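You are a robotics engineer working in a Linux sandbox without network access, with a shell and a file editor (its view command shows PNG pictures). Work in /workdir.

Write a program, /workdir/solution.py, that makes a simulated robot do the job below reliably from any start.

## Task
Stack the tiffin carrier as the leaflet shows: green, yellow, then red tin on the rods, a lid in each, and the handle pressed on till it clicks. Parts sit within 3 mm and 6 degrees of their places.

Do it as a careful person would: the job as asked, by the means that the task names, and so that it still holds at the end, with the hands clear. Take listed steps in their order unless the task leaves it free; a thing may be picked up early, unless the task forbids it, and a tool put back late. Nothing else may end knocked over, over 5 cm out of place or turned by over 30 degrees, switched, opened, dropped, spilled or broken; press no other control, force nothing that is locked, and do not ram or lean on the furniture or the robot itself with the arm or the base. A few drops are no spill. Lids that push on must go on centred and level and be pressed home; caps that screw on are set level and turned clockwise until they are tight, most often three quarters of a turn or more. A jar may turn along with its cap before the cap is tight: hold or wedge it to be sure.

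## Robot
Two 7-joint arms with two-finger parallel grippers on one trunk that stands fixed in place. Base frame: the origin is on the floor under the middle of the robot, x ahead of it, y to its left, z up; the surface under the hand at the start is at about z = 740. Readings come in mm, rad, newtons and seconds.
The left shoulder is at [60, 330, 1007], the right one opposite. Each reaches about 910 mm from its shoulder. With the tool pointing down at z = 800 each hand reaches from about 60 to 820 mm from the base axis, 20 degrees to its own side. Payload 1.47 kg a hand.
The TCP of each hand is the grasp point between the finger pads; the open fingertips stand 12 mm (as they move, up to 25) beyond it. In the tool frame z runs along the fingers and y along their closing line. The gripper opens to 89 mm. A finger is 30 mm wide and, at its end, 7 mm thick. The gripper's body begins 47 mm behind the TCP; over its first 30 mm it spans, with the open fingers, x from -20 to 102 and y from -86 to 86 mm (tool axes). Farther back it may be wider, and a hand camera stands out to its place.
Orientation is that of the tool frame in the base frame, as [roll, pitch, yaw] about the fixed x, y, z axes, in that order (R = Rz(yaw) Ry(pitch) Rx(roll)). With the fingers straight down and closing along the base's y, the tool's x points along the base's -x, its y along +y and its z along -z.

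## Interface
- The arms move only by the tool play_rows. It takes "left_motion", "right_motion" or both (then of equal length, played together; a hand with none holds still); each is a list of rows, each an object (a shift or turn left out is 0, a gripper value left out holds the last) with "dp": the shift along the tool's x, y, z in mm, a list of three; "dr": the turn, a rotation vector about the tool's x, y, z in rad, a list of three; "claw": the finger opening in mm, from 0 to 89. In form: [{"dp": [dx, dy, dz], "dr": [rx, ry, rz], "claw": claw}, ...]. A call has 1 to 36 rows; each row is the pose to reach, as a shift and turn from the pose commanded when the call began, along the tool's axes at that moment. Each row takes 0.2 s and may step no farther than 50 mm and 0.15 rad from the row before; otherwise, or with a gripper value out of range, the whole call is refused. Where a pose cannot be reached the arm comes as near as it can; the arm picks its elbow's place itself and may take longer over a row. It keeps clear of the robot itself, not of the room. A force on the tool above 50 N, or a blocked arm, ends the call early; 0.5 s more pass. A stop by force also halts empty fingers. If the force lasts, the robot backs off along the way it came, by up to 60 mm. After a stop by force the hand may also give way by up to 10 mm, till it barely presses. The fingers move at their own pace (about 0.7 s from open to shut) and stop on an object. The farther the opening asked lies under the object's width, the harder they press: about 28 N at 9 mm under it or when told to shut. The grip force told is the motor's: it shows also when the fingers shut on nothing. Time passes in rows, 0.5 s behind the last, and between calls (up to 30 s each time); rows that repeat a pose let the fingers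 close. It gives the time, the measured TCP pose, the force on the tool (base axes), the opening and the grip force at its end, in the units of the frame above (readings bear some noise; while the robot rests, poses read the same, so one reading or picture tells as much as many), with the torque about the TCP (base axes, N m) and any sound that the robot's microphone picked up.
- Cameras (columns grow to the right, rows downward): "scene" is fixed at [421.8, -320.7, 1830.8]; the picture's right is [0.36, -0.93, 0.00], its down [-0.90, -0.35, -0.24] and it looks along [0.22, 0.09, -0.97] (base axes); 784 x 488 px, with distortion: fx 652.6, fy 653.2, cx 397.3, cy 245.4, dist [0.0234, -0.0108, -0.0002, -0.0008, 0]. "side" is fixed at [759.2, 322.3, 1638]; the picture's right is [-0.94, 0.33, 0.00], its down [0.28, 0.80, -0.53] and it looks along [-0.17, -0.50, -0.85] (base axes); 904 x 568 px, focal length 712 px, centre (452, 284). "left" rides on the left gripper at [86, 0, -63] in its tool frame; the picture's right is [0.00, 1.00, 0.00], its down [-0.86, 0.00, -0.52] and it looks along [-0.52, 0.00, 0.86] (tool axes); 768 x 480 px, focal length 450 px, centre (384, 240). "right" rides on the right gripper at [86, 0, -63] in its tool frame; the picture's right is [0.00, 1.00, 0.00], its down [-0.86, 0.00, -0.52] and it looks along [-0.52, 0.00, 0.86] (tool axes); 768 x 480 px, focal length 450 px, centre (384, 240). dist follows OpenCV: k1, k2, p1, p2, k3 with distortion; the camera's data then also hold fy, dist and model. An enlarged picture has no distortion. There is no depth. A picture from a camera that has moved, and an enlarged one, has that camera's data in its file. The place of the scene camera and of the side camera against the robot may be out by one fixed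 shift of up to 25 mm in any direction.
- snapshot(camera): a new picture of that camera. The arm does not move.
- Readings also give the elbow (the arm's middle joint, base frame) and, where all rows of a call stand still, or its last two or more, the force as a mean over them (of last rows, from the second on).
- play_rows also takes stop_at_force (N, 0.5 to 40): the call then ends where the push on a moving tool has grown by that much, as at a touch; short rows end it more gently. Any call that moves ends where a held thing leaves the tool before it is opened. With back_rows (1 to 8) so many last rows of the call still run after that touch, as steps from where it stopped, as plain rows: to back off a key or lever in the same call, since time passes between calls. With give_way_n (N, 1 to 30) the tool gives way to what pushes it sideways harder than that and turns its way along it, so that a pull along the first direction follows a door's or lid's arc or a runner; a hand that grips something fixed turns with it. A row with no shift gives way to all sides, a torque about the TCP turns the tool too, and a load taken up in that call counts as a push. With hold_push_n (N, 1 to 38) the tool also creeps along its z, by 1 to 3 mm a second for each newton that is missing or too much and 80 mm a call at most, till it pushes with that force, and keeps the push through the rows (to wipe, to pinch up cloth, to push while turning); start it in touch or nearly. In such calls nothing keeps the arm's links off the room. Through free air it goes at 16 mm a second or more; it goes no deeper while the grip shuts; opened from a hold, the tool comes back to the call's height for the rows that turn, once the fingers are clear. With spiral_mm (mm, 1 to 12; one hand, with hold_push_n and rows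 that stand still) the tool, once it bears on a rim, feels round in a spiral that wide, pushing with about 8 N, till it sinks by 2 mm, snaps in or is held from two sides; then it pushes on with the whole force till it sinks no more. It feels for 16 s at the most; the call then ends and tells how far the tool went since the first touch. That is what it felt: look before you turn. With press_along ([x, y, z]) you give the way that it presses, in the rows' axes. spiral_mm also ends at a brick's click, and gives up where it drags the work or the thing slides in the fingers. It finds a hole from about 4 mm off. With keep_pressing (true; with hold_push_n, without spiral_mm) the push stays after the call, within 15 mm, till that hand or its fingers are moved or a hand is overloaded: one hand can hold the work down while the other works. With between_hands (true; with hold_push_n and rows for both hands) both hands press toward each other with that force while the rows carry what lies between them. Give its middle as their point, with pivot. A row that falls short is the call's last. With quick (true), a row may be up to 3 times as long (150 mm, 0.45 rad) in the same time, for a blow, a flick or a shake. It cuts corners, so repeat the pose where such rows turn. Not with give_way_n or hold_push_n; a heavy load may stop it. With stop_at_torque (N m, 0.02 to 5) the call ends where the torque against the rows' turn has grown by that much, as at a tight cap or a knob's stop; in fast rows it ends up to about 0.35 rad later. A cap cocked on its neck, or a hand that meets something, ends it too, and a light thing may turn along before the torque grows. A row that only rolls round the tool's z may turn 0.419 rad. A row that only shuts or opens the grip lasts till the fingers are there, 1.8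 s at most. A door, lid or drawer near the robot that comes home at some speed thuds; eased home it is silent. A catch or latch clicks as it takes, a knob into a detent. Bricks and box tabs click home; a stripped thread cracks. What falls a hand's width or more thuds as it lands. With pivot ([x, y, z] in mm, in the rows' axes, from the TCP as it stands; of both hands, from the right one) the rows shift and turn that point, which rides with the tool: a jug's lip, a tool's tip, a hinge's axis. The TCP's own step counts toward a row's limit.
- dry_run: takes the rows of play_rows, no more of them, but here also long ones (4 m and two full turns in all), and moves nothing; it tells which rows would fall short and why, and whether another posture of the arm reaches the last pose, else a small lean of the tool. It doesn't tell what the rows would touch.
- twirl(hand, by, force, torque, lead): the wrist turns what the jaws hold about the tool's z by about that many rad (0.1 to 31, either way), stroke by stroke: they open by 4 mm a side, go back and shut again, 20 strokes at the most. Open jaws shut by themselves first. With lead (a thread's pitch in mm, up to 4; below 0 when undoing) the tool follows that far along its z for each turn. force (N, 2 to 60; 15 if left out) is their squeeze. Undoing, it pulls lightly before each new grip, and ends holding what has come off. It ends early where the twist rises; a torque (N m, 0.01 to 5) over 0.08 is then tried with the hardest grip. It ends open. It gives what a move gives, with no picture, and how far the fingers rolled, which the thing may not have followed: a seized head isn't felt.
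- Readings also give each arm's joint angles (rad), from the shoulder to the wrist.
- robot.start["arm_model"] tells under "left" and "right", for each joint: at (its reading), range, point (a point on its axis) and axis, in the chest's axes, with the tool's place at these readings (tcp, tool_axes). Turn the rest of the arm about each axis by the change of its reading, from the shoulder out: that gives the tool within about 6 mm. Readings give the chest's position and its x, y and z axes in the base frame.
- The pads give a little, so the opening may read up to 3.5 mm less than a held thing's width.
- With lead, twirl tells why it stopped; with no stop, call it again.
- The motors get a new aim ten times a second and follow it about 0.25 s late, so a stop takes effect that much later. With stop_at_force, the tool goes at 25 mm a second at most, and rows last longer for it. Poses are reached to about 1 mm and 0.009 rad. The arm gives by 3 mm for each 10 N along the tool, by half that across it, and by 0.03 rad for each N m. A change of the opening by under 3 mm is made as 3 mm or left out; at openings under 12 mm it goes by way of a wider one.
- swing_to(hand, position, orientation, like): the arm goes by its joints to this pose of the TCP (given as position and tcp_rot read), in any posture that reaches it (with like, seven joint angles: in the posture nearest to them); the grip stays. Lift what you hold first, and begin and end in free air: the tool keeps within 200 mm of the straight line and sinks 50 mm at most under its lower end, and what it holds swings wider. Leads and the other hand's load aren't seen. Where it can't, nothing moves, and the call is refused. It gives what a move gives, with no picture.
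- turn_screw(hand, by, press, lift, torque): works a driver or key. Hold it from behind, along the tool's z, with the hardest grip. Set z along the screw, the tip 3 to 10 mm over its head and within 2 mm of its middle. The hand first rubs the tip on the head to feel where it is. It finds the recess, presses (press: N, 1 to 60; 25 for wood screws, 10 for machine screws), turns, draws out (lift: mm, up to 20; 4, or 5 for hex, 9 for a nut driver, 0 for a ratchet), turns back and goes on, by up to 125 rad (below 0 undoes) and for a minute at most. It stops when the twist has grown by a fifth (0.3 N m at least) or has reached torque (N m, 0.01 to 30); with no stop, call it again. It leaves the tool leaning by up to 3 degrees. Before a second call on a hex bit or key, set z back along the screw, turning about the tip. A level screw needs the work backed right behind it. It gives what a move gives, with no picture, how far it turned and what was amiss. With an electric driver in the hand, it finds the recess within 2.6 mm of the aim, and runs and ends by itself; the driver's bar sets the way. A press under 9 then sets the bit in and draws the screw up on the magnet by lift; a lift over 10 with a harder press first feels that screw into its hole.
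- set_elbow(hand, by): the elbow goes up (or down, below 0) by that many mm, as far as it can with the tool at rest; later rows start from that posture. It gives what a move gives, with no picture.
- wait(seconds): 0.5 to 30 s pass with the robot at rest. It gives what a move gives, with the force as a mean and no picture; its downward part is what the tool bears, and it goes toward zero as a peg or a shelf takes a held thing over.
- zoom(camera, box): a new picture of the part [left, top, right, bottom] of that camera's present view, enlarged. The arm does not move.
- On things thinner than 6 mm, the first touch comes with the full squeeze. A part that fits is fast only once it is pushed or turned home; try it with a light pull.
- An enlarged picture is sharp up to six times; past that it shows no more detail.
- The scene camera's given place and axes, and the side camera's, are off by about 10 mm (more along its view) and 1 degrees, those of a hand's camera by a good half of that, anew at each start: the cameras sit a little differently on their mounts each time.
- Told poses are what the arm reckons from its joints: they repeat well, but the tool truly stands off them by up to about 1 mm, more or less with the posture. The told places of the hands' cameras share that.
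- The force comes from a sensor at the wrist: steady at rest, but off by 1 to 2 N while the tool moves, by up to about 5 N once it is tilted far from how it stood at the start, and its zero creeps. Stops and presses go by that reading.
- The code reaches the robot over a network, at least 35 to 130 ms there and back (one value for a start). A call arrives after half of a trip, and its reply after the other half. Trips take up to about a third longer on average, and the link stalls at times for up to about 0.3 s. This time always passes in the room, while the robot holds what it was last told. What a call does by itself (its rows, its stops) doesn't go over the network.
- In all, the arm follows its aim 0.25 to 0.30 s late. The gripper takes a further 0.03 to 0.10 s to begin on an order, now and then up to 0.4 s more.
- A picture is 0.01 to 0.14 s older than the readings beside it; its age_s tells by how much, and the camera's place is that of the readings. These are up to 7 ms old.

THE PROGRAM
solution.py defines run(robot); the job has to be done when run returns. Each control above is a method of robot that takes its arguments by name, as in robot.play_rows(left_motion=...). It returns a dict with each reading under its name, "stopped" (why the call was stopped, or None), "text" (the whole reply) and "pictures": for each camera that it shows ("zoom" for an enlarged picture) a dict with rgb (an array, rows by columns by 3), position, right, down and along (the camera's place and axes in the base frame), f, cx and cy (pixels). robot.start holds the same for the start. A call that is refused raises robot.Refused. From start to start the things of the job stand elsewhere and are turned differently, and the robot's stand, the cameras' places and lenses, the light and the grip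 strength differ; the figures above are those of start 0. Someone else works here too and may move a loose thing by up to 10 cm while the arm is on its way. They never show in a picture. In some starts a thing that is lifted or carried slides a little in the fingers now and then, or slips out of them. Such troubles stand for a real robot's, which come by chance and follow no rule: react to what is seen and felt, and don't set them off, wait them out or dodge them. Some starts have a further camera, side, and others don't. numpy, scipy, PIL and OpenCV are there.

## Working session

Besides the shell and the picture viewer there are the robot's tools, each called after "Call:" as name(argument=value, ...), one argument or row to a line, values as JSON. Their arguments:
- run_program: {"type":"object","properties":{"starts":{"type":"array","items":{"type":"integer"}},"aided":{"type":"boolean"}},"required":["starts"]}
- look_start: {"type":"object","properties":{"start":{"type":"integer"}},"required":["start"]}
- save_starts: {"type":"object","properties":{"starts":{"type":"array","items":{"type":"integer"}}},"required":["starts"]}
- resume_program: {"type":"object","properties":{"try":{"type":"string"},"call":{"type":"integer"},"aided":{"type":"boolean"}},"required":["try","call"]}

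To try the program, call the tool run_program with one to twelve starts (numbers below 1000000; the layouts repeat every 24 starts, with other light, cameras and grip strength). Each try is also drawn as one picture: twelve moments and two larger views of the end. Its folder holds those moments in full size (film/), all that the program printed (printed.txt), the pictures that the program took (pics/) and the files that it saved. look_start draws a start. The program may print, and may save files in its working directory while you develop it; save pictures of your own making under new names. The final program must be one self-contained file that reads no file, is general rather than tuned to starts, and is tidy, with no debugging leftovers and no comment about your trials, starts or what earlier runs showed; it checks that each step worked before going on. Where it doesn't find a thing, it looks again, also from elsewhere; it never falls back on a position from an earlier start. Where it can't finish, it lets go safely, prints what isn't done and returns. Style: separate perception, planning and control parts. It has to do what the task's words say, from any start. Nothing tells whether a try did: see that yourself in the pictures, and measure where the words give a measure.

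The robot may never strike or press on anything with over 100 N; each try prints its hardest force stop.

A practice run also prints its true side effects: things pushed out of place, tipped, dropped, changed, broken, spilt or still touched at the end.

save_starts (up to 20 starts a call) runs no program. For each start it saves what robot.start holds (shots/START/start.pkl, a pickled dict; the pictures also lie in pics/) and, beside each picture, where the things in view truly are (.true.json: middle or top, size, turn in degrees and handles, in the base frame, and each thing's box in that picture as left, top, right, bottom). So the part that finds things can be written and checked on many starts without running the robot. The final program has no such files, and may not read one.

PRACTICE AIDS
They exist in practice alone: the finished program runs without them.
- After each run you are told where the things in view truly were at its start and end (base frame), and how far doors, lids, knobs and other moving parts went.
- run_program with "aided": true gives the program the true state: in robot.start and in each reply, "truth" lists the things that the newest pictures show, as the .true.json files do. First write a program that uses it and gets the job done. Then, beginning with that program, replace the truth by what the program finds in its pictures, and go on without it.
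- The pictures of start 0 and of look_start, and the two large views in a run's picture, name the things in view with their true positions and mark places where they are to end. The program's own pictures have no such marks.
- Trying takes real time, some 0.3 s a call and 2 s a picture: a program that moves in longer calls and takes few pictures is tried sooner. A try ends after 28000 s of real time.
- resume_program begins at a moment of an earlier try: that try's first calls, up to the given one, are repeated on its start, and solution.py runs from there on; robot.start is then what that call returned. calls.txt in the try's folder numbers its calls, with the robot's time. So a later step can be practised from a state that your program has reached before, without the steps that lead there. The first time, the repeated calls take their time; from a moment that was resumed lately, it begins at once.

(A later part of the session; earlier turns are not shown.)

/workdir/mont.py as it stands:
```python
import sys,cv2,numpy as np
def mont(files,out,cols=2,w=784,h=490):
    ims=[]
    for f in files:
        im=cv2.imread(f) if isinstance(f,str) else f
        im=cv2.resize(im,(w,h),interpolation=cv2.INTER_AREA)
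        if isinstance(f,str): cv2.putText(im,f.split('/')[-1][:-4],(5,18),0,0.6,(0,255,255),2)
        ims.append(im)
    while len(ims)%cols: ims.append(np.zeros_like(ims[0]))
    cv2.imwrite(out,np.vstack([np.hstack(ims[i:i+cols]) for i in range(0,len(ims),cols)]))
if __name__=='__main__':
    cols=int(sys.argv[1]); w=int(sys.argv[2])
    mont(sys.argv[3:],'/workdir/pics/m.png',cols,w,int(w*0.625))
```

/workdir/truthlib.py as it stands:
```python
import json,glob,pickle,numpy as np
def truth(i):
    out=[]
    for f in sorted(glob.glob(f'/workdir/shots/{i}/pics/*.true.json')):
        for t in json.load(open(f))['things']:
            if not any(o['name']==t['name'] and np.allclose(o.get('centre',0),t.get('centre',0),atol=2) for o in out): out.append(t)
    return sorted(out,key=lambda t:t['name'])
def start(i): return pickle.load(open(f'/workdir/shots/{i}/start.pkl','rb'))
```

View /workdir/pics/m.png

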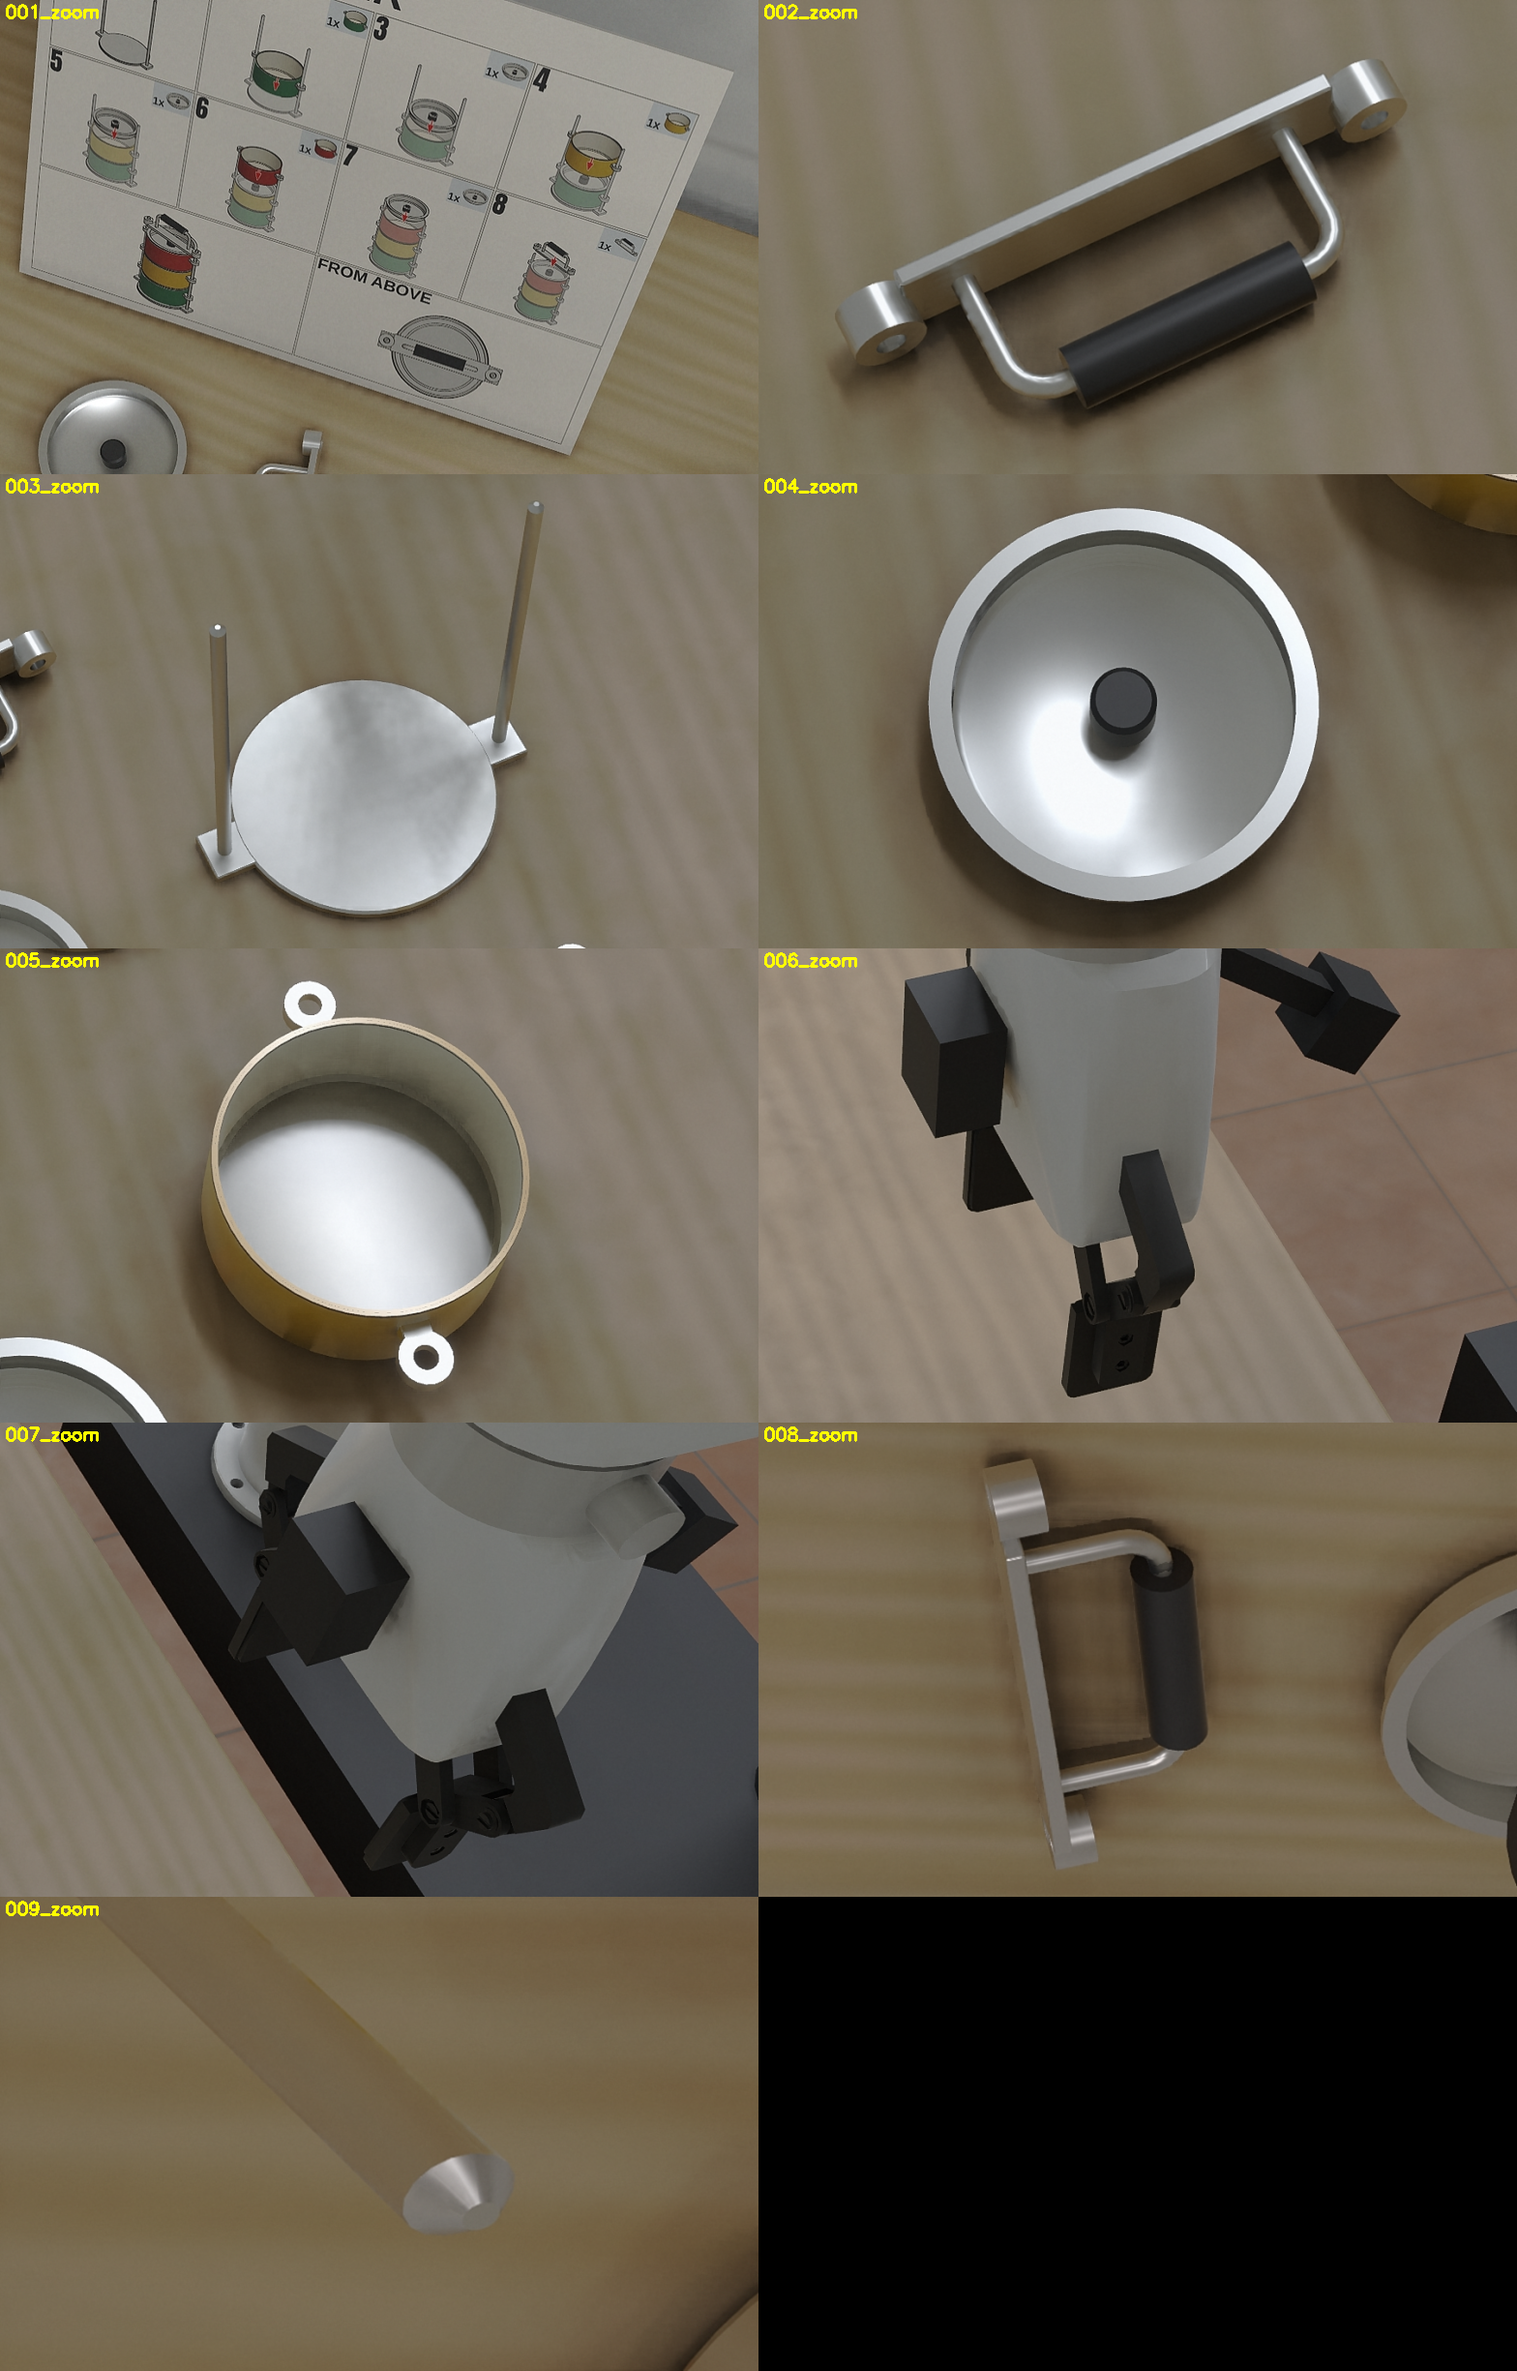

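```bash
cd /workdir; cat > devlib.py <<'E'
import numpy as np, pickle, time
from scipy.spatial.transform import Rotation as Rot
FLIP=np.diag([1.,-1,-1])
SH={'left':np.array([60,330,1007.]),'right':np.array([60,-330,1007.])}
def rz(a): return Rot.from_rotvec([0,0,a]).as_matrix()
def rv(v): return Rot.from_rotvec(v).as_matrix()
def wrap(a): return (a+np.pi)%(2*np.pi)-np.pi
def orient(yaw,tilt=(0,0)):
    "tilt: rotation vector about the tool's own x,y"
    return rz(yaw)@FLIP@rv([tilt[0],tilt[1],0])
def split(R):
    z=R[:,2]; ax=np.cross([0,0,-1.],z); s=np.linalg.norm(ax)
    v=ax/s*np.arctan2(s,-z[2]) if s>1e-9 else np.zeros(3)
    R0=rv(-v)@R
    return np.arctan2(R0[1,0],R0[0,0]),(R0.T@v)[:2]
class Arm:
    def __init__(s,robot,name,sh):
        s.r=robot; s.n=name; s.sh=sh
    def get(s,k): return s.sh['last'][s.n+'_'+k]
    @property
    def p(s): return np.array(s.get('position'),float)
    @property
    def R(s): return Rot.from_euler('xyz',s.get('tcp_rot')).as_matrix()
    def az(s,p): d=np.array(p)-SH[s.n]; return np.arctan2(d[1],d[0])
    def play(s,rows,**k):
        t=time.time()
        r=s.r.play_rows(**{s.n+'_motion':rows},**k); s.sh['last']=r
        extra=[l for l in r['text'].split('\n') if not l.startswith(('left_','right_','chest','clock')) and 'joints allow' not in l]
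        print(s.n,'t',r['clock'],'p',s.get('position'),'rot',s.get('tcp_rot'),'F',s.get('ft_force'),'T',s.get('ft_torque'),'gap',s.get('finger_gap'),s.get('grip_force'),'q',np.round(s.get('joint angles'),2).tolist(),extra,'%.1fs'%(time.time()-t))
        return r
    def goto(s,p,yaw,tilt=(0,0),claw=None,step=35,rstep=.13,**k):
        p=np.array(p,float); p0=s.p; y0,t0=split(s.R)
        ref=s.az(p0)-s.get('joint angles')[6]
        y0=ref+wrap(y0-ref); y1=s.az(p)+wrap(yaw-s.az(p)); t1=np.array(tilt,float)
        n=int(max(np.linalg.norm(p-p0)/step,(abs(y1-y0)+np.linalg.norm(t1-t0))/rstep))+1
        way=[(p0+(p-p0)*u,orient(y0+(y1-y0)*u,t0+(t1-t0)*u)) for u in np.arange(1,n+1)/n]
        for i in range(0,n,36):
            P,R=s.p,s.R
            rows=[dict(dp=(R.T@(a-P)).tolist(),dr=Rot.from_matrix(R.T@b).as_rotvec().tolist()) for a,b in way[i:i+36]]
            if claw is not None: rows[0]['claw']=claw
            r=s.play(rows,**k)
            if r['stopped']: break
        return r
    def shift(s,d,step=35,**k):
        d=s.R.T@np.array(d,float); n=min(36,int(np.linalg.norm(d)/step)+1)
        return s.play([dict(dp=(d*i/n).tolist()) for i in range(1,n+1)],**k)
    def grip(s,g): return s.play([dict(claw=g)])
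    def snap(s,tag,cam=None):
        r=s.r.wait(seconds=0.5); s.sh['last']=r
        cam=cam or s.n
        q=s.r.snapshot(camera=cam)
        pickle.dump(dict(pic=q['pictures'][cam],read={k:v for k,v in r.items() if k!='pictures'},truth=q.get('truth'),cam=cam),open(tag+'.pkl','wb'))
        return q
    def look(s,tgt,yaw,dist,tilt=(0,0)):
        R=orient(yaw,tilt); c=np.array(tgt)-dist*R@np.array([-.5165,0,.8563])
        return s.goto(c-R@np.array([86,0,-63.]),yaw,tilt)
def arms(robot):
    sh={'last':robot.start}
    return Arm(robot,'left',sh),Arm(robot,'right',sh)
E
python3 -c "
from truthlib import *
for i in range(24):
    s=start(i); print(i,s['left_joint angles'],s['right_joint angles'])
"
cat > solution.py <<'E'
import sys; sys.path.insert(0,'/workdir')
from devlib import *
def run(robot):
    L,R=arms(robot)
    L.goto([300,480,1050],np.radians(90))
    d=np.radians
    tin=[442,-379,780]
    k=0
    for yaw,dist,tilt in [(-150,260,(0,0)),(-90,260,(0,0)),(0,260,(0,0)),(0,200,(0,.45)),(0,260,(0,-.3)),(90,260,(0,0)),(90,220,(0,.5)),(150,260,(0,0))]:
        R.look(tin,d(yaw),dist+40,tilt); R.snap('tin%d'%k); k+=1
    R.goto([500,-400,1000],d(120))
    lid=[701,-405,748]; k=0
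    for yaw,dist,tilt in [(150,220,(0,0)),(120,200,(0,0)),(-150,220,(0,0)),(-160,240,(0,-.5))]:
        R.look(lid,d(yaw),dist,tilt); R.snap('lid%d'%k); k+=1
    R.goto([500,-400,1030],d(-120))
    fr=[567,-147,830]; k=0
    for yaw,dist,tilt in [(-150,280,(0,0)),(-84,280,(0,0)),(96,280,(0,0)),(96,260,(0,.4)),(150,280,(0,0))]:
        R.look(fr,d(yaw),dist,tilt); R.snap('fr%d'%k); k+=1
    R.goto([600,-350,1030],d(-120))
    h=[739,-223,750]; k=0
    for yaw,dist,tilt in [(-120,240,(0,0)),(-100,240,(-.2,-.2)),(-150,330,(0,0))]:
        R.look(h,d(yaw),dist,tilt); R.snap('h%d'%k); k+=1
    R.goto([450,-620,1000],d(-90))
    R.goto([450,-620,850],d(-90))
    for g in (89,60,30,14,0):
        R.grip(g); R.snap('fing%d'%g)
E
```

```text
0 [0.621, -0.124, 0.098, 1.812, 0.012, 1.454, -2.426] [1.229, -0.492, -0.984, 2.149, -0.422, 1.307, -2.717]
1 [0.651, -0.195, 0.028, 1.902, 0.007, 1.433, -2.464] [1.319, -0.717, -0.719, 2.094, -0.45, 1.62, -2.428]
2 [0.867, -0.271, -0.194, 1.991, -0.052, 1.415, -2.452] [-0.808, -0.264, -0.035, 2.124, -0.009, 1.281, 2.304]
3 [0.686, -0.257, -0.248, 2.145, -0.066, 1.246, -2.674] [0.733, -0.136, -0.232, 2.089, -0.035, 1.187, -2.627]
4 [0.89, -0.264, -0.438, 2.194, -0.119, 1.189, -2.63] [1.147, -0.377, -0.641, 2.089, -0.227, 1.367, -2.553]
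5 [0.766, -0.298, -0.122, 2.063, -0.037, 1.375, -2.485] [1.419, -0.496, -0.871, 2.185, -0.386, 1.311, -2.426]
6 [0.688, -0.22, -0.239, 2.164, -0.056, 1.192, -2.665] [1.679, -0.74, -0.972, 1.927, -0.593, 1.67, -2.354]
7 [0.663, -0.354, -0.264, 2.101, -0.094, 1.384, -2.71] [1.559, -0.775, -0.915, 2.054, -0.588, 1.616, -2.356]
8 [0.667, -0.361, -0.274, 2.162, -0.099, 1.33, -2.71] [1.426, -0.506, -0.813, 2.012, -0.361, 1.497, -2.435]
9 [0.681, -0.272, -0.253, 2.183, -0.072, 1.222, -2.683] [1.344, -0.667, -0.74, 2.075, -0.431, 1.59, -2.429]
10 [0.686, -0.241, -0.244, 2.159, -0.061, 1.216, -2.67] [1.429, -0.463, -0.885, 2.19, -0.37, 1.278, -2.431]
11 [-0.637, -0.267, 0.066, 2.042, 0.019, 1.368, 2.564] [1.244, -0.846, -0.686, 2.208, -0.496, 1.642, -2.433]
12 [0.904, -0.276, -0.426, 2.046, -0.115, 1.347, -2.623] [1.129, -0.517, -0.663, 2.224, -0.318, 1.351, -2.538]
13 [0.661, -0.36, -0.265, 2.11, -0.094, 1.379, -2.712] [1.426, -0.569, -0.796, 2.002, -0.398, 1.564, -2.417]
14 [1.058, -0.356, -0.372, 2.03, -0.127, 1.445, -2.417] [1.44, -0.419, -0.873, 2.121, -0.33, 1.314, -2.443]
15 [1.33, -0.489, -0.897, 2.182, -0.389, 1.302, -2.539] [1.456, -0.307, -0.859, 1.96, -0.236, 1.391, -2.478]
16 [0.672, -0.349, -0.274, 2.173, -0.096, 1.307, -2.705] [1.45, -0.466, -0.84, 2.004, -0.344, 1.468, -2.435]
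17 [1.953, -0.827, -1.45, 1.765, -0.822, 1.524, -2.534] [1.058, -0.363, -0.374, 2.026, -0.131, 1.456, -2.419]
18 [0.89, -0.304, -0.225, 2.042, -0.068, 1.398, -2.456] [1.435, -0.443, -0.867, 2.121, -0.342, 1.33, -2.438]
19 [1.63, -0.469, -1.213, 2.098, -0.463, 1.253, -2.531] [1.422, -0.513, -0.812, 2.023, -0.367, 1.494, -2.433]
20 [-1.588, 0.609, 1.895, 2.019, -0.586, 1.381, -2.644] [0.499, -0.096, 0.017, 2.007, 0.002, 1.23, -2.625]
21 [0.681, -0.264, -0.253, 2.19, -0.07, 1.208, -2.681] [0.646, -0.119, -0.138, 2.037, -0.017, 1.222, -2.625]
22 [0.67, -0.335, -0.274, 2.21, -0.093, 1.255, -2.702] [1.4, -0.546, -0.792, 2.03, -0.38, 1.518, -2.435]
23 [0.716, -0.14, -0.206, 1.962, -0.03, 1.318, -2.621] [1.564, -0.745, -1.054, 2.128, -0.635, 1.466, -2.412]
```

Call:
run_program(
  starts=[0],
  aided=true,
)

```text
start 0: the program ran to its end; ended at 118 s after 84 calls; force stops 0; side effects: none; picture: runs/004_start0/film.png
truly, at the start (base frame, mm): tiffin frame middle [567.0, -147.0, 827.0], turned 6.0 degrees; green tin middle [442.0, -379.0, 764.0], turned 65.0 degrees; tin lid middle [669.0, 89.0, 748.0], turned -75.0 degrees; yellow tin middle [529.0, 29.0, 764.0], turned 85.0 degrees; tin lid middle [701.0, -405.0, 748.0], turned -1.0 degrees; red tin middle [830.0, -571.0, 764.0], turned 104.0 degrees; tin lid middle [747.0, -100.0, 748.0], turned -110.0 degrees; tiffin handle middle [739.0, -223.0, 750.0], turned -169.0 degrees
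truly, at the end (base frame, mm): tiffin frame middle [567.0, -147.0, 827.0], turned 6.0 degrees; green tin middle [442.0, -379.0, 764.0], turned 65.0 degrees; tin lid middle [669.0, 89.0, 748.0], turned -75.0 degrees; yellow tin middle [529.0, 29.0, 764.0], turned 85.0 degrees; tin lid middle [701.0, -405.0, 748.0], turned -1.0 degrees; red tin middle [830.0, -571.0, 764.0], turned 104.0 degrees; tin lid middle [747.0, -100.0, 748.0], turned -110.0 degrees; tiffin handle middle [739.0, -223.0, 750.0], turned -169.0 degrees
96] F [0.0, -0.2, 0.6] T [0.05, -0.02, -0.01] gap 88.8 0.1 q [0.65, 1.05, -1.09, 1.09, 0.88, 1.45, 1.83] ['hardest press of base, trunk or arm so far: 91 N', 'stops so far: 1'] 1.0s
right t 97.4 p [745.1, -285.3, 882.6] rot [2.99, 0.153, -1.84] F [-0.5, 0.1, 0.0] T [0.01, -0.06, -0.01] gap 88.8 0.0 q [0.12, 1.27, -0.82, 0.36, 0.94, 1.75, 1.71] ['right hand out of reach, approached as far as the arm can: row 5 (row 5: the arm is stretched; short by 12.0 mm and 0.105 rad)', 'hardest press of base, trunk or arm so far: 91 N', 'stops so far: 1'] 1.1s
right t 101.0 p [666.1, -265.9, 969.7] rot [-3.14, 0.003, -2.623] F [0.0, 0.3, 0.3] T [-0.02, -0.01, -0.01] gap 88.8 0.0 q [0.87, 0.85, -1.25, 1.34, 0.8, 1.49, 2.3] ['hardest press of base, trunk or arm so far: 91 N', 'stops so far: 1'] 1.3s
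right t 105.1 p [449.6, -619.8, 999.9] rot [-3.136, 0.002, -1.564] F [-0.4, 0.2, 0.2] T [0.0, -0.06, -0.01] gap 88.8 0.1 q [0.74, 0.25, -1.5, 1.9, 0.27, 1.23, 0.72] ['hardest press of base, trunk or arm so far: 91 N', 'stops so far: 1'] 1.7s
right t 106.9 p [449.3, -620.9, 850.1] rot [3.136, 0.0, -1.581] F [0.0, -0.2, 0.4] T [0.05, -0.01, -0.01] gap 88.8 0.0 q [0.43, 0.47, -1.14, 2.11, 0.55, 0.9, 0.55] ['hardest press of base, trunk or arm so far: 91 N', 'stops so far: 1'] 1.2s
right t 107.7 p [449.2, -620.8, 850.3] rot [3.136, 0.0, -1.581] F [-0.2, -0.3, 0.1] T [0.05, -0.03, -0.01] gap 88.8 0.1 q [0.43, 0.47, -1.14, 2.11, 0.55, 0.9, 0.55] ['hardest press of base, trunk or arm so far: 91 N', 'stops so far: 1'] 0.4s
right t 109.9 p [449.3, -620.9, 850.4] rot [3.136, -0.002, -1.581] F [-0.1, -0.3, 0.2] T [0.06, -0.02, -0.01] gap 60.1 0.0 q [0.43, 0.47, -1.14, 2.11, 0.55, 0.9, 0.55] ['hardest press of base, trunk or arm so far: 91 N', 'stops so far: 1'] 0.6s
right t 112.5 p [449.3, -620.8, 850.3] rot [3.136, -0.002, -1.581] F [-0.2, -0.3, 0.4] T [0.05, -0.03, -0.01] gap 30.0 0.0 q [0.43, 0.47, -1.14, 2.11, 0.55, 0.9, 0.55] ['hardest press of base, trunk or arm so far: 91 N', 'stops so far: 1'] 0.7s
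right t 114.6 p [449.3, -620.9, 850.3] rot [3.136, -0.002, -1.581] F [-0.3, -0.4, 0.3] T [0.07, -0.04, -0.01] gap 14.1 0.0 q [0.43, 0.47, -1.14, 2.11, 0.55, 0.9, 0.55] ['hardest press of base, trunk or arm so far: 91 N', 'stops so far: 1'] 0.5s
right t 116.8 p [449.3, -620.8, 850.3] rot [3.136, -0.002, -1.581] F [-0.2, -0.3, 0.2] T [0.06, -0.03, -0.01] gap 0.0 22.7 q [0.43, 0.47, -1.14, 2.11, 0.55, 0.9, 0.55] ['hardest press of base, trunk or arm so far: 91 N', 'stops so far: 1'] 0.6s
```

```bash
cd /workdir; sed -e "s/'hardest press of base, trunk or arm so far: 91 N', 'stops so far: 1'/HP/" -e 's/ T \[[^]]*\] gap [0-9.]* [0-9.]*//' runs/004_start0/printed.txt | head -26; python3 mont.py 4 392 runs/004_start0/pics/0*[0-9]_right.png
```

```text
left t 3.9 p [345.9, 250.3, 1073.6] rot [3.136, 0.002, 2.356] F [0.0, 0.5, 0.9] q [1.4, -0.92, -0.67, 2.25, -0.53, 1.68, -3.04] ['the left forearm leant on something, up to 91 N', HP, 'stopped in row 8 (left hand): the arm was blocked; the commanded pose is now the measured one'] 2.4s
right t 11.7 p [399.1, -391.3, 981.3] rot [-3.141, -0.006, -1.466] F [-0.1, -0.1, 0.2] q [0.13, -0.46, -0.27, 2.42, -0.13, 1.16, 1.41] [HP] 4.3s
right t 14.1 p [382.0, -413.6, 973.4] rot [-3.141, 0.002, -2.62] F [-0.3, 0.0, -0.1] q [-0.11, -0.48, -0.13, 2.47, -0.06, 1.14, 2.42] [HP] 2.0s
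right t 17.7 p [442.6, -448.1, 974.3] rot [3.141, 0.002, -1.569] F [-0.2, 0.6, 0.2] q [0.04, -0.25, -0.31, 2.26, -0.08, 1.11, 1.34] [HP] 1.4s
right t 22.1 p [511.8, -378.2, 973.4] rot [-3.141, 0.004, 0.0] F [-0.2, -0.1, 0.1] q [0.22, -0.05, -0.32, 2.08, -0.02, 1.12, -0.09] [HP] 1.7s
right t 24.6 p [414.1, -379.9, 925.1] rot [-3.141, -0.452, 0.001] F [-0.3, 0.0, 0.1] q [0.12, -0.66, -0.35, 2.89, -0.28, 0.44, 0.02] [HP] 0.8s
right t 27.8 p [564.8, -378.7, 944.2] rot [3.141, 0.299, -0.005] F [-0.1, 0.2, 0.1] q [0.24, 0.42, -0.4, 1.56, 0.12, 1.49, -0.18] [HP] 1.2s
right t 32.6 p [441.8, -309.2, 973.6] rot [3.138, -0.002, 1.571] F [0.0, -0.2, 0.0] q [0.4, -0.31, -0.32, 2.33, -0.11, 1.11, -1.43] [HP] 2.0s
right t 35.2 p [442.4, -413.3, 943.7] rot [-3.136, -0.501, 1.576] F [-0.2, 0.3, 0.3] q [0.35, -0.1, -0.79, 2.22, 0.4, 1.25, -2.18] [HP] 0.8s
right t 39.4 p [383.3, -343.5, 973.2] rot [-3.141, 0.009, 2.614] F [-0.1, -0.3, 0.0] q [0.5, -0.58, -0.46, 2.5, -0.27, 1.18, -2.41] [HP] 1.6s
right t 42.3 p [500.0, -400.8, 999.7] rot [-3.138, -0.007, 2.095] F [-0.2, 0.1, 0.0] q [0.46, -0.11, -0.6, 2.05, -0.06, 1.2, -2.2] [HP] 1.0s
right t 44.3 p [677.9, -391.0, 874.5] rot [3.138, 0.002, 2.622] F [0.1, 0.3, 0.8] q [0.23, 0.64, -0.44, 1.48, 0.29, 1.09, -2.89] [HP] 1.1s
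right t 47.0 p [692.3, -390.4, 856.7] rot [-3.14, 0.005, 2.087] F [0.1, -0.6, 0.9] q [0.28, 0.74, -0.53, 1.4, 0.39, 1.1, -2.4] [HP] 0.9s
right t 56.0 p [678.0, -417.1, 872.9] rot [-3.138, -0.005, -2.491] F [-0.2, -0.1, 0.2] q [0.62, 1.04, -1.25, 1.4, 0.98, 1.39, 1.86] [HP] 3.9s
right t 56.8 p [676.6, -419.3, 873.1] rot [-3.141, 0.002, -2.613] F [-0.3, 0.0, 0.2] q [0.62, 1.05, -1.26, 1.41, 1.0, 1.39, 1.96] [HP] 0.7s
right t 59.8 p [604.9, -439.5, 854.6] rot [3.136, 0.508, -2.798] F [-0.3, 0.1, -0.4] q [0.91, 0.74, -1.32, 2.13, 1.5, 0.94, 1.53] [HP] 0.9s
right t 63.7 p [500.8, -399.9, 1030.8] rot [3.138, 0.0, -2.093] F [-0.2, 0.0, -0.1] q [1.37, 0.69, -1.9, 1.93, 0.64, 1.49, 1.41] [HP] 1.3s
right t 65.7 p [515.8, -176.5, 1006.5] rot [-3.137, 0.0, -2.616] F [-0.2, -0.3, 0.0] q [1.6, 0.98, -1.84, 1.83, 0.92, 1.64, 2.27] [HP] 1.3s
right t 69.3 p [573.1, -205.4, 1007.1] rot [-3.142, 0.0, -1.466] F [-0.2, 0.5, 0.3] q [1.36, 0.76, -1.58, 1.66, 0.76, 1.51, 1.19] [HP] 1.2s
right t 76.0 p [561.5, -89.1, 1007.2] rot [-3.138, 0.0, 1.679] F [-0.1, -0.3, 0.1] q [1.21, 0.42, -0.96, 1.56, 0.35, 1.34, -1.46] [HP] 2.7s
right t 78.8 p [568.8, -164.4, 995.6] rot [3.133, -0.401, 1.677] F [-0.5, -0.3, -0.2] q [0.98, 0.26, -0.92, 1.78, 0.64, 1.27, -1.82] [HP] 0.7s
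right t 82.9 p [515.8, -117.7, 1007.0] rot [-3.138, -0.005, 2.618] F [-0.1, -0.5, 0.1] q [1.2, 0.13, -0.82, 1.81, 0.1, 1.25, -2.26] [HP] 1.3s
right t 91.9 p [598.7, -344.2, 1028.9] rot [-3.138, 0.001, -1.97] F [-0.3, -0.2, 0.1] q [1.03, 0.64, -1.45, 1.57, 0.64, 1.49, 1.52] [HP] 3.9s
right t 92.7 p [599.6, -349.4, 1029.7] rot [3.138, 0.007, -2.088] F [-0.1, -0.1, 0.2] q [1.01, 0.65, -1.46, 1.56, 0.66, 1.51, 1.62] [HP] 0.7s
right t 94.5 p [720.5, -257.0, 892.2] rot [3.136, -0.005, -2.096] F [0.0, -0.2, 0.6] q [0.65, 1.05, -1.09, 1.09, 0.88, 1.45, 1.83] [HP] 1.0s
right t 97.4 p [745.1, -285.3, 882.6] rot [2.99, 0.153, -1.84] F [-0.5, 0.1, 0.0] q [0.12, 1.27, -0.82, 0.36, 0.94, 1.75, 1.71] ['right hand out of reach, approached as far as the arm can: row 5 (row 5: the arm is stretched; short by 12.0 mm and 0.105 rad)', HP] 1.1s
```

View /workdir/pics/m.png

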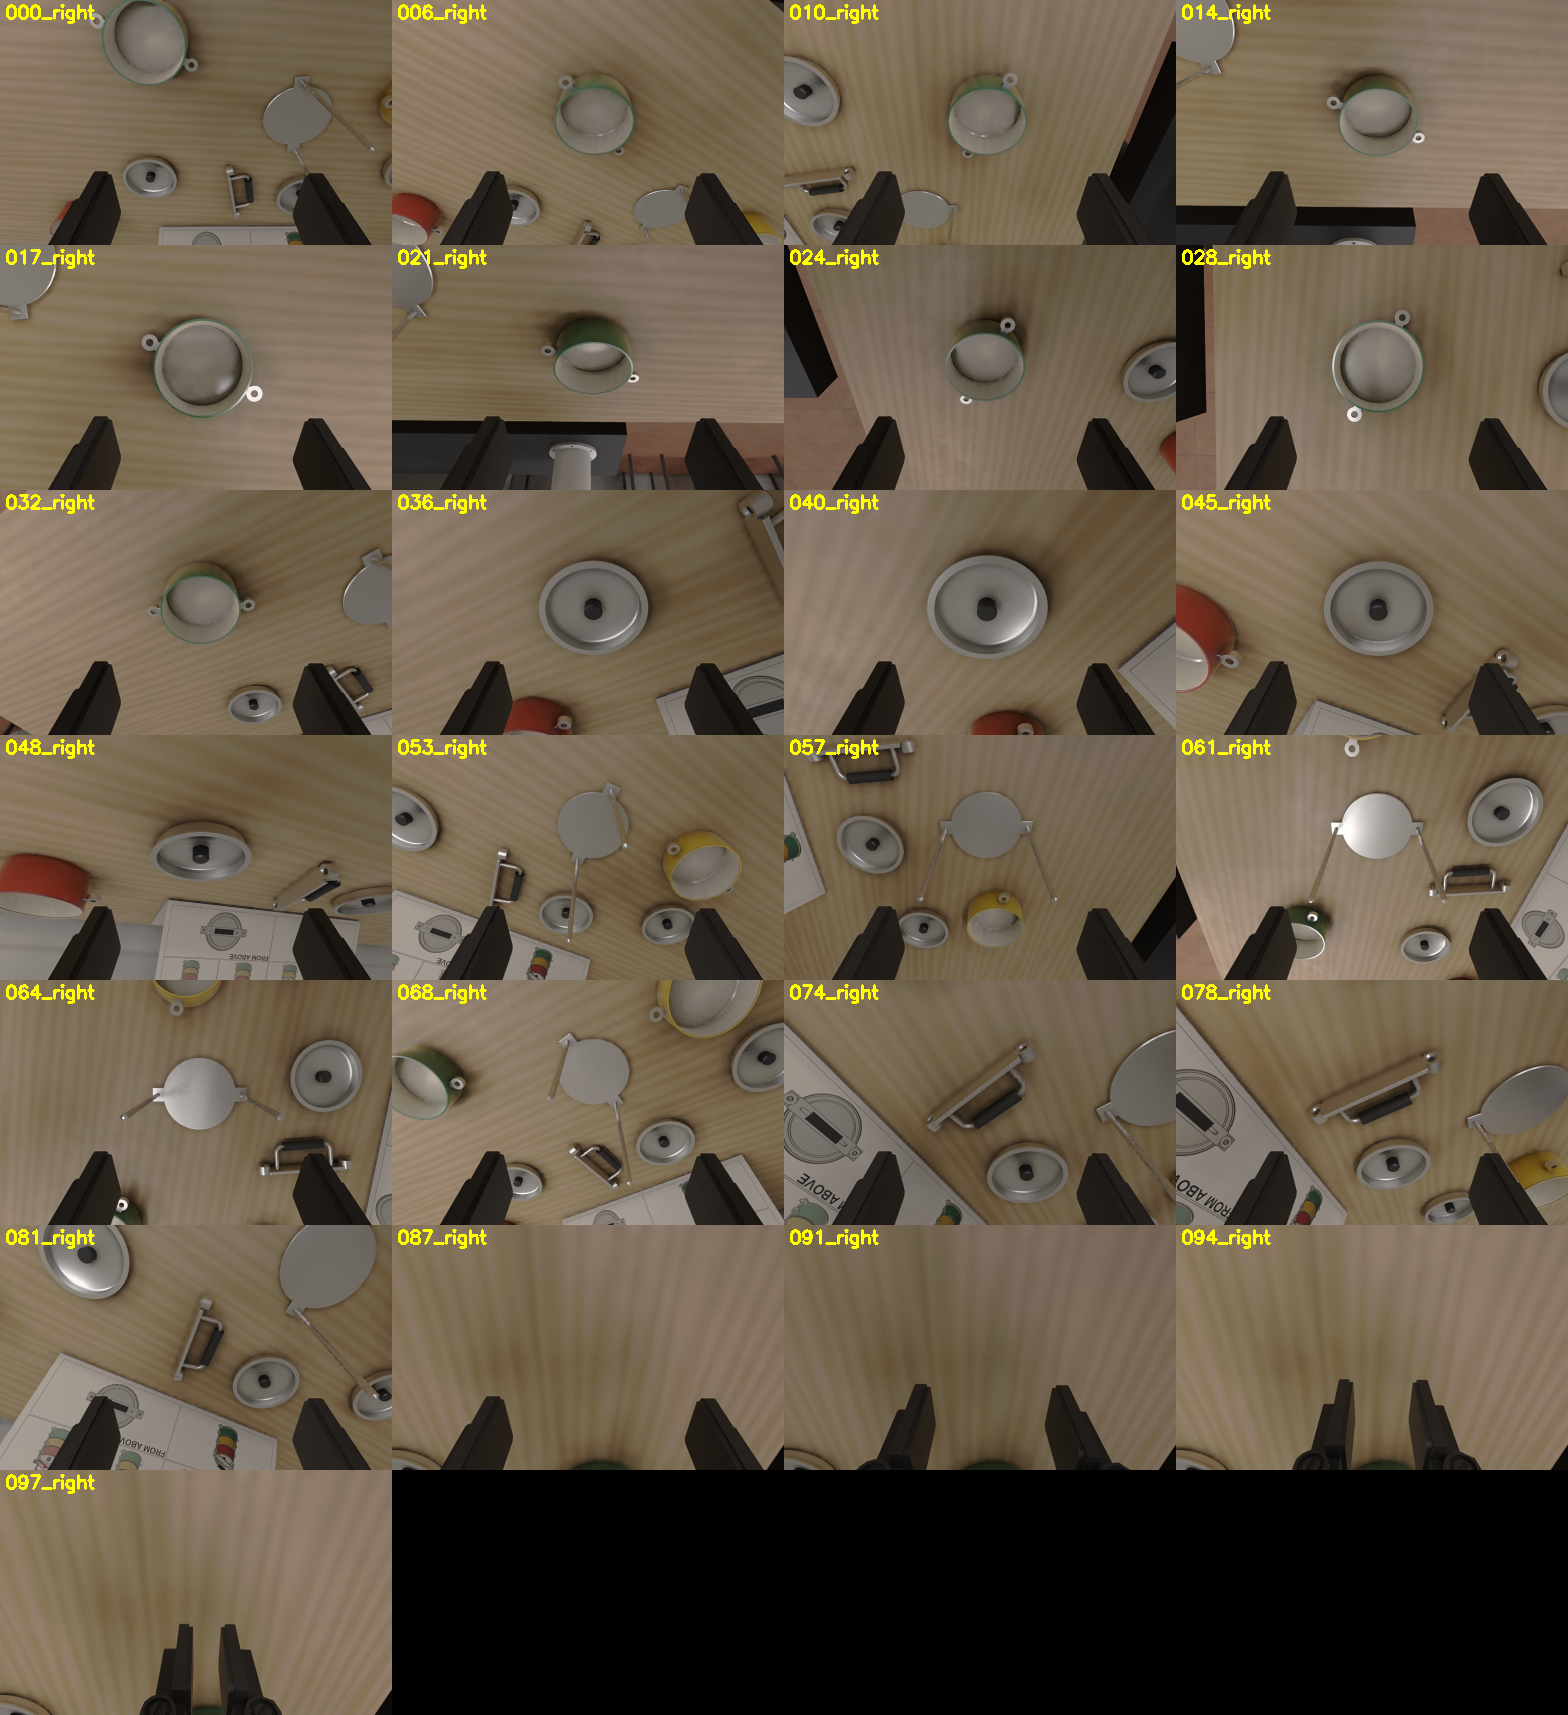

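View /workdir/runs/004_start0/film.png

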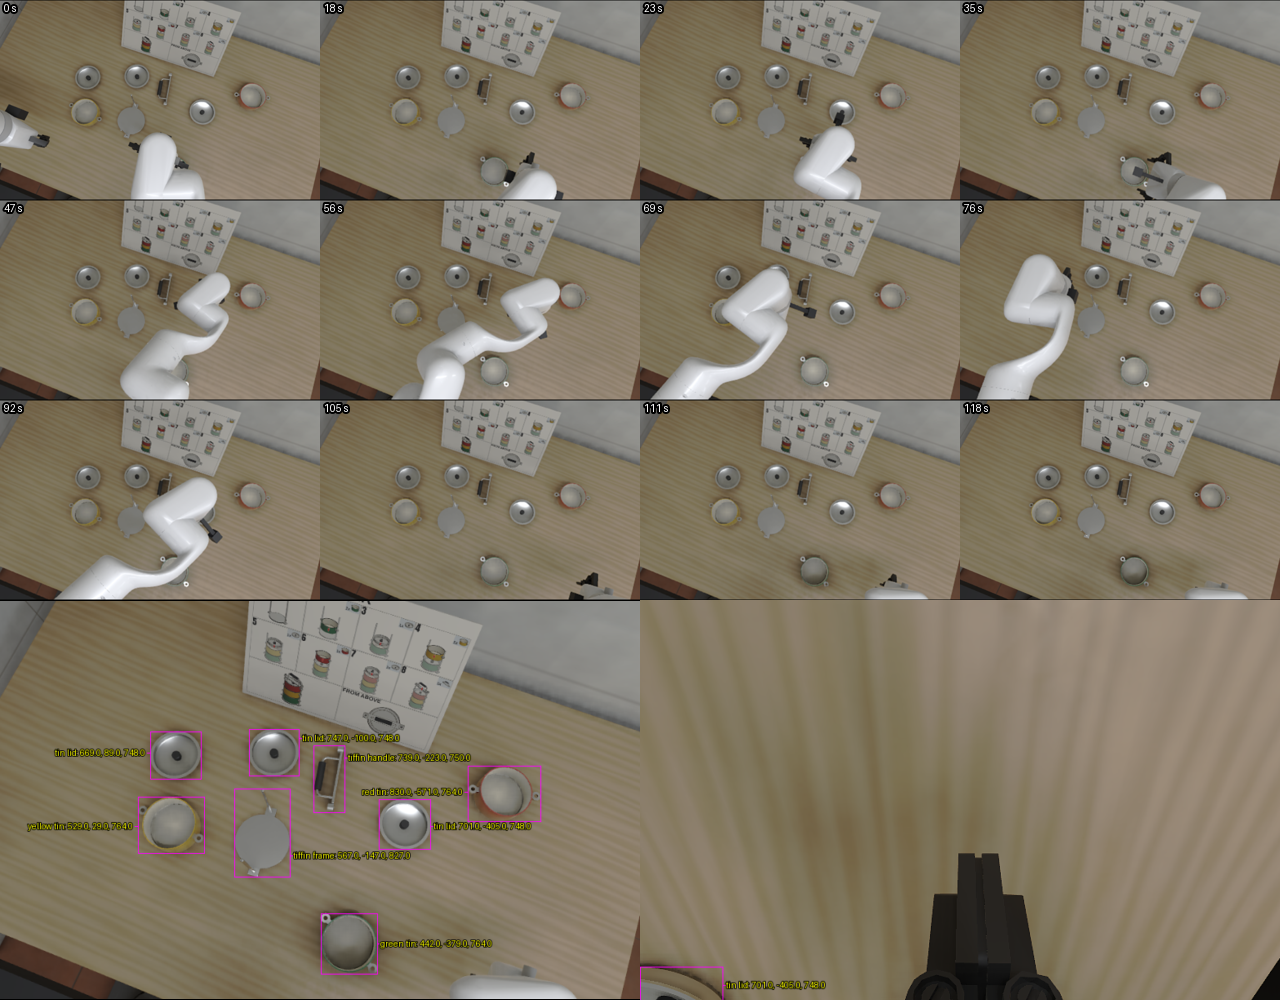

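```bash
cd /workdir; python3 mont.py 3 520 shots/{1,2,3,4,5,8,16,17,20}/pics/000_side.png
```

```text
(no output)
```

View /workdir/pics/m.png

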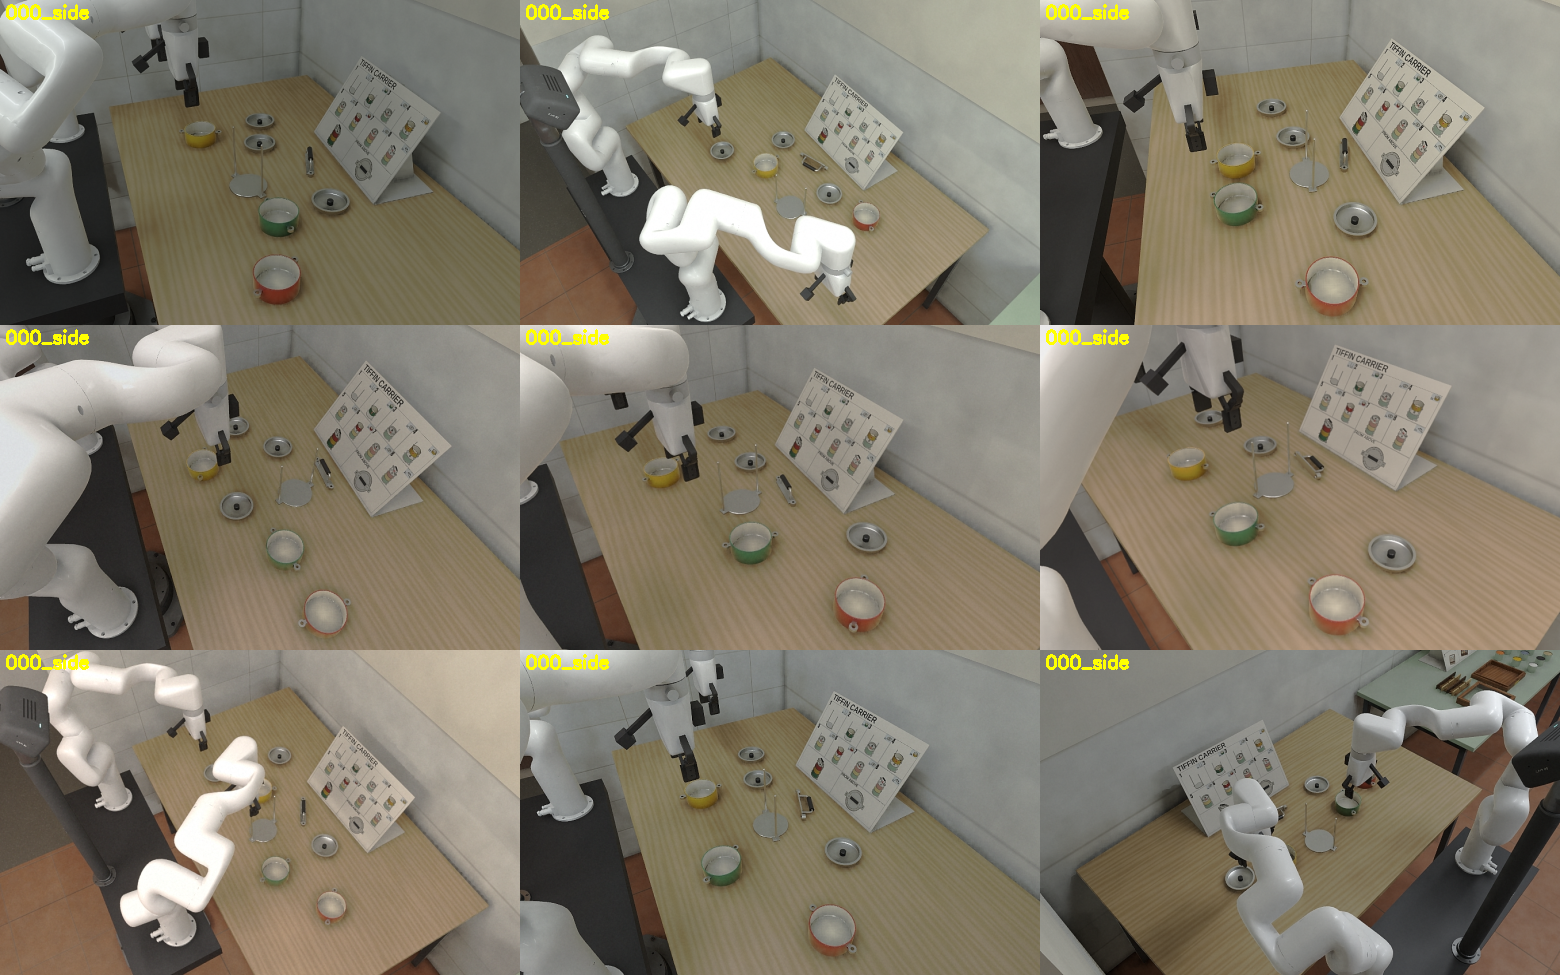

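```bash
cd /workdir; cat > topdown.py <<'E'
from truthlib import *
import cv2
def proj(p,P):
    R=np.array([p['right'],p['down'],p['along']]); c=(P-p['position'])@R.T
    x,y=c[...,0]/c[...,2],c[...,1]/c[...,2]
    if 'dist' in p:
        k1,k2,p1,p2,k3=p['dist']; r=np.minimum(x*x+y*y,1.5); g=1+k1*r+k2*r*r+k3*r**3
        x,y=x*g+2*p1*x*y+p2*(r+2*x*x),y*g+p1*(r+2*y*y)+2*p2*x*y
    return np.stack([p['f']*x+p['cx'],p.get('fy',p['f'])*y+p['cy']],-1)
if __name__=='__main__':
  ims=[]
  for i in range(24):
    s=start(i)
    X,Y=np.meshgrid(np.arange(1200,100,-5.),np.arange(950,-1000,-5.),indexing='ij')
    P=np.stack([X,Y,X*0+740],-1)
    im=None
    for c in ('side','scene'):
        p=s['pictures'][c]; uv=proj(p,P).astype(np.float32)
        a=cv2.remap(p['rgb'][:,:,::-1],uv[...,0],uv[...,1],cv2.INTER_NEAREST)
        im=a if im is None else np.where(a.sum(2,keepdims=True)>0,a,im)
    im=np.ascontiguousarray(im)
    for x in range(200,1200,200): cv2.line(im,(0,(1200-x)//5),(390,(1200-x)//5),(255,0,0),1)
    for y in range(-800,900,200): cv2.line(im,((950-y)//5,0),((950-y)//5,220),(255,0,0) if y else (0,0,255),1)
    cv2.putText(im,str(i),(5,18),0,.6,(0,255,255),2)
    ims.append(im)
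    print(i,s['left_elbow'],s['right_elbow'])
  cv2.imwrite('pics/m.png',np.vstack([np.hstack(ims[i:i+4]) for i in range(0,24,4)]))
E
python3 topdown.py
```

```text
0 [70.0, 316.9, 1304.1] [63.0, -451.1, 1279.0]
1 [55.0, 332.0, 1305.0] [53.1, -496.0, 1254.0]
2 [49.1, 357.9, 1303.0] [41.0, -312.9, 1304.0]
3 [49.0, 356.0, 1303.0] [75.8, -332.0, 1304.0]
4 [58.0, 367.9, 1302.0] [59.9, -406.0, 1295.1]
5 [38.0, 359.9, 1302.0] [83.0, -445.0, 1281.0]
6 [56.9, 349.0, 1303.9] [122.0, -500.1, 1243.1]
7 [26.2, 373.9, 1299.0] [99.0, -513.0, 1239.1]
8 [23.9, 376.1, 1299.2] [82.1, -444.9, 1281.0]
9 [45.1, 359.0, 1303.0] [61.1, -484.9, 1261.0]
10 [52.0, 352.9, 1304.0] [86.1, -436.2, 1283.9]
11 [41.0, 311.1, 1303.0] [30.0, -522.9, 1232.0]
12 [56.0, 370.0, 1302.2] [42.9, -442.0, 1282.0]
13 [25.2, 375.0, 1298.9] [79.2, -461.0, 1274.0]
14 [48.9, 389.1, 1299.0] [88.0, -423.0, 1288.1]
15 [74.2, 444.9, 1281.2] [93.0, -389.8, 1296.9]
16 [28.0, 374.0, 1300.0] [87.1, -434.0, 1285.1]
17 [187.1, 507.0, 1209.8] [48.0, -390.1, 1298.0]
18 [45.1, 368.0, 1302.0] [86.9, -429.0, 1285.9]
19 [115.9, 443.1, 1277.1] [81.0, -446.9, 1279.9]
20 [106.9, 485.1, 1257.0] [81.1, -318.0, 1303.9]
21 [47.0, 356.8, 1303.0] [77.8, -326.0, 1304.0]
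22 [30.8, 371.0, 1300.1] [75.8, -454.9, 1276.1]
23 [74.9, 331.0, 1304.0] [104.0, -509.9, 1239.9]
```

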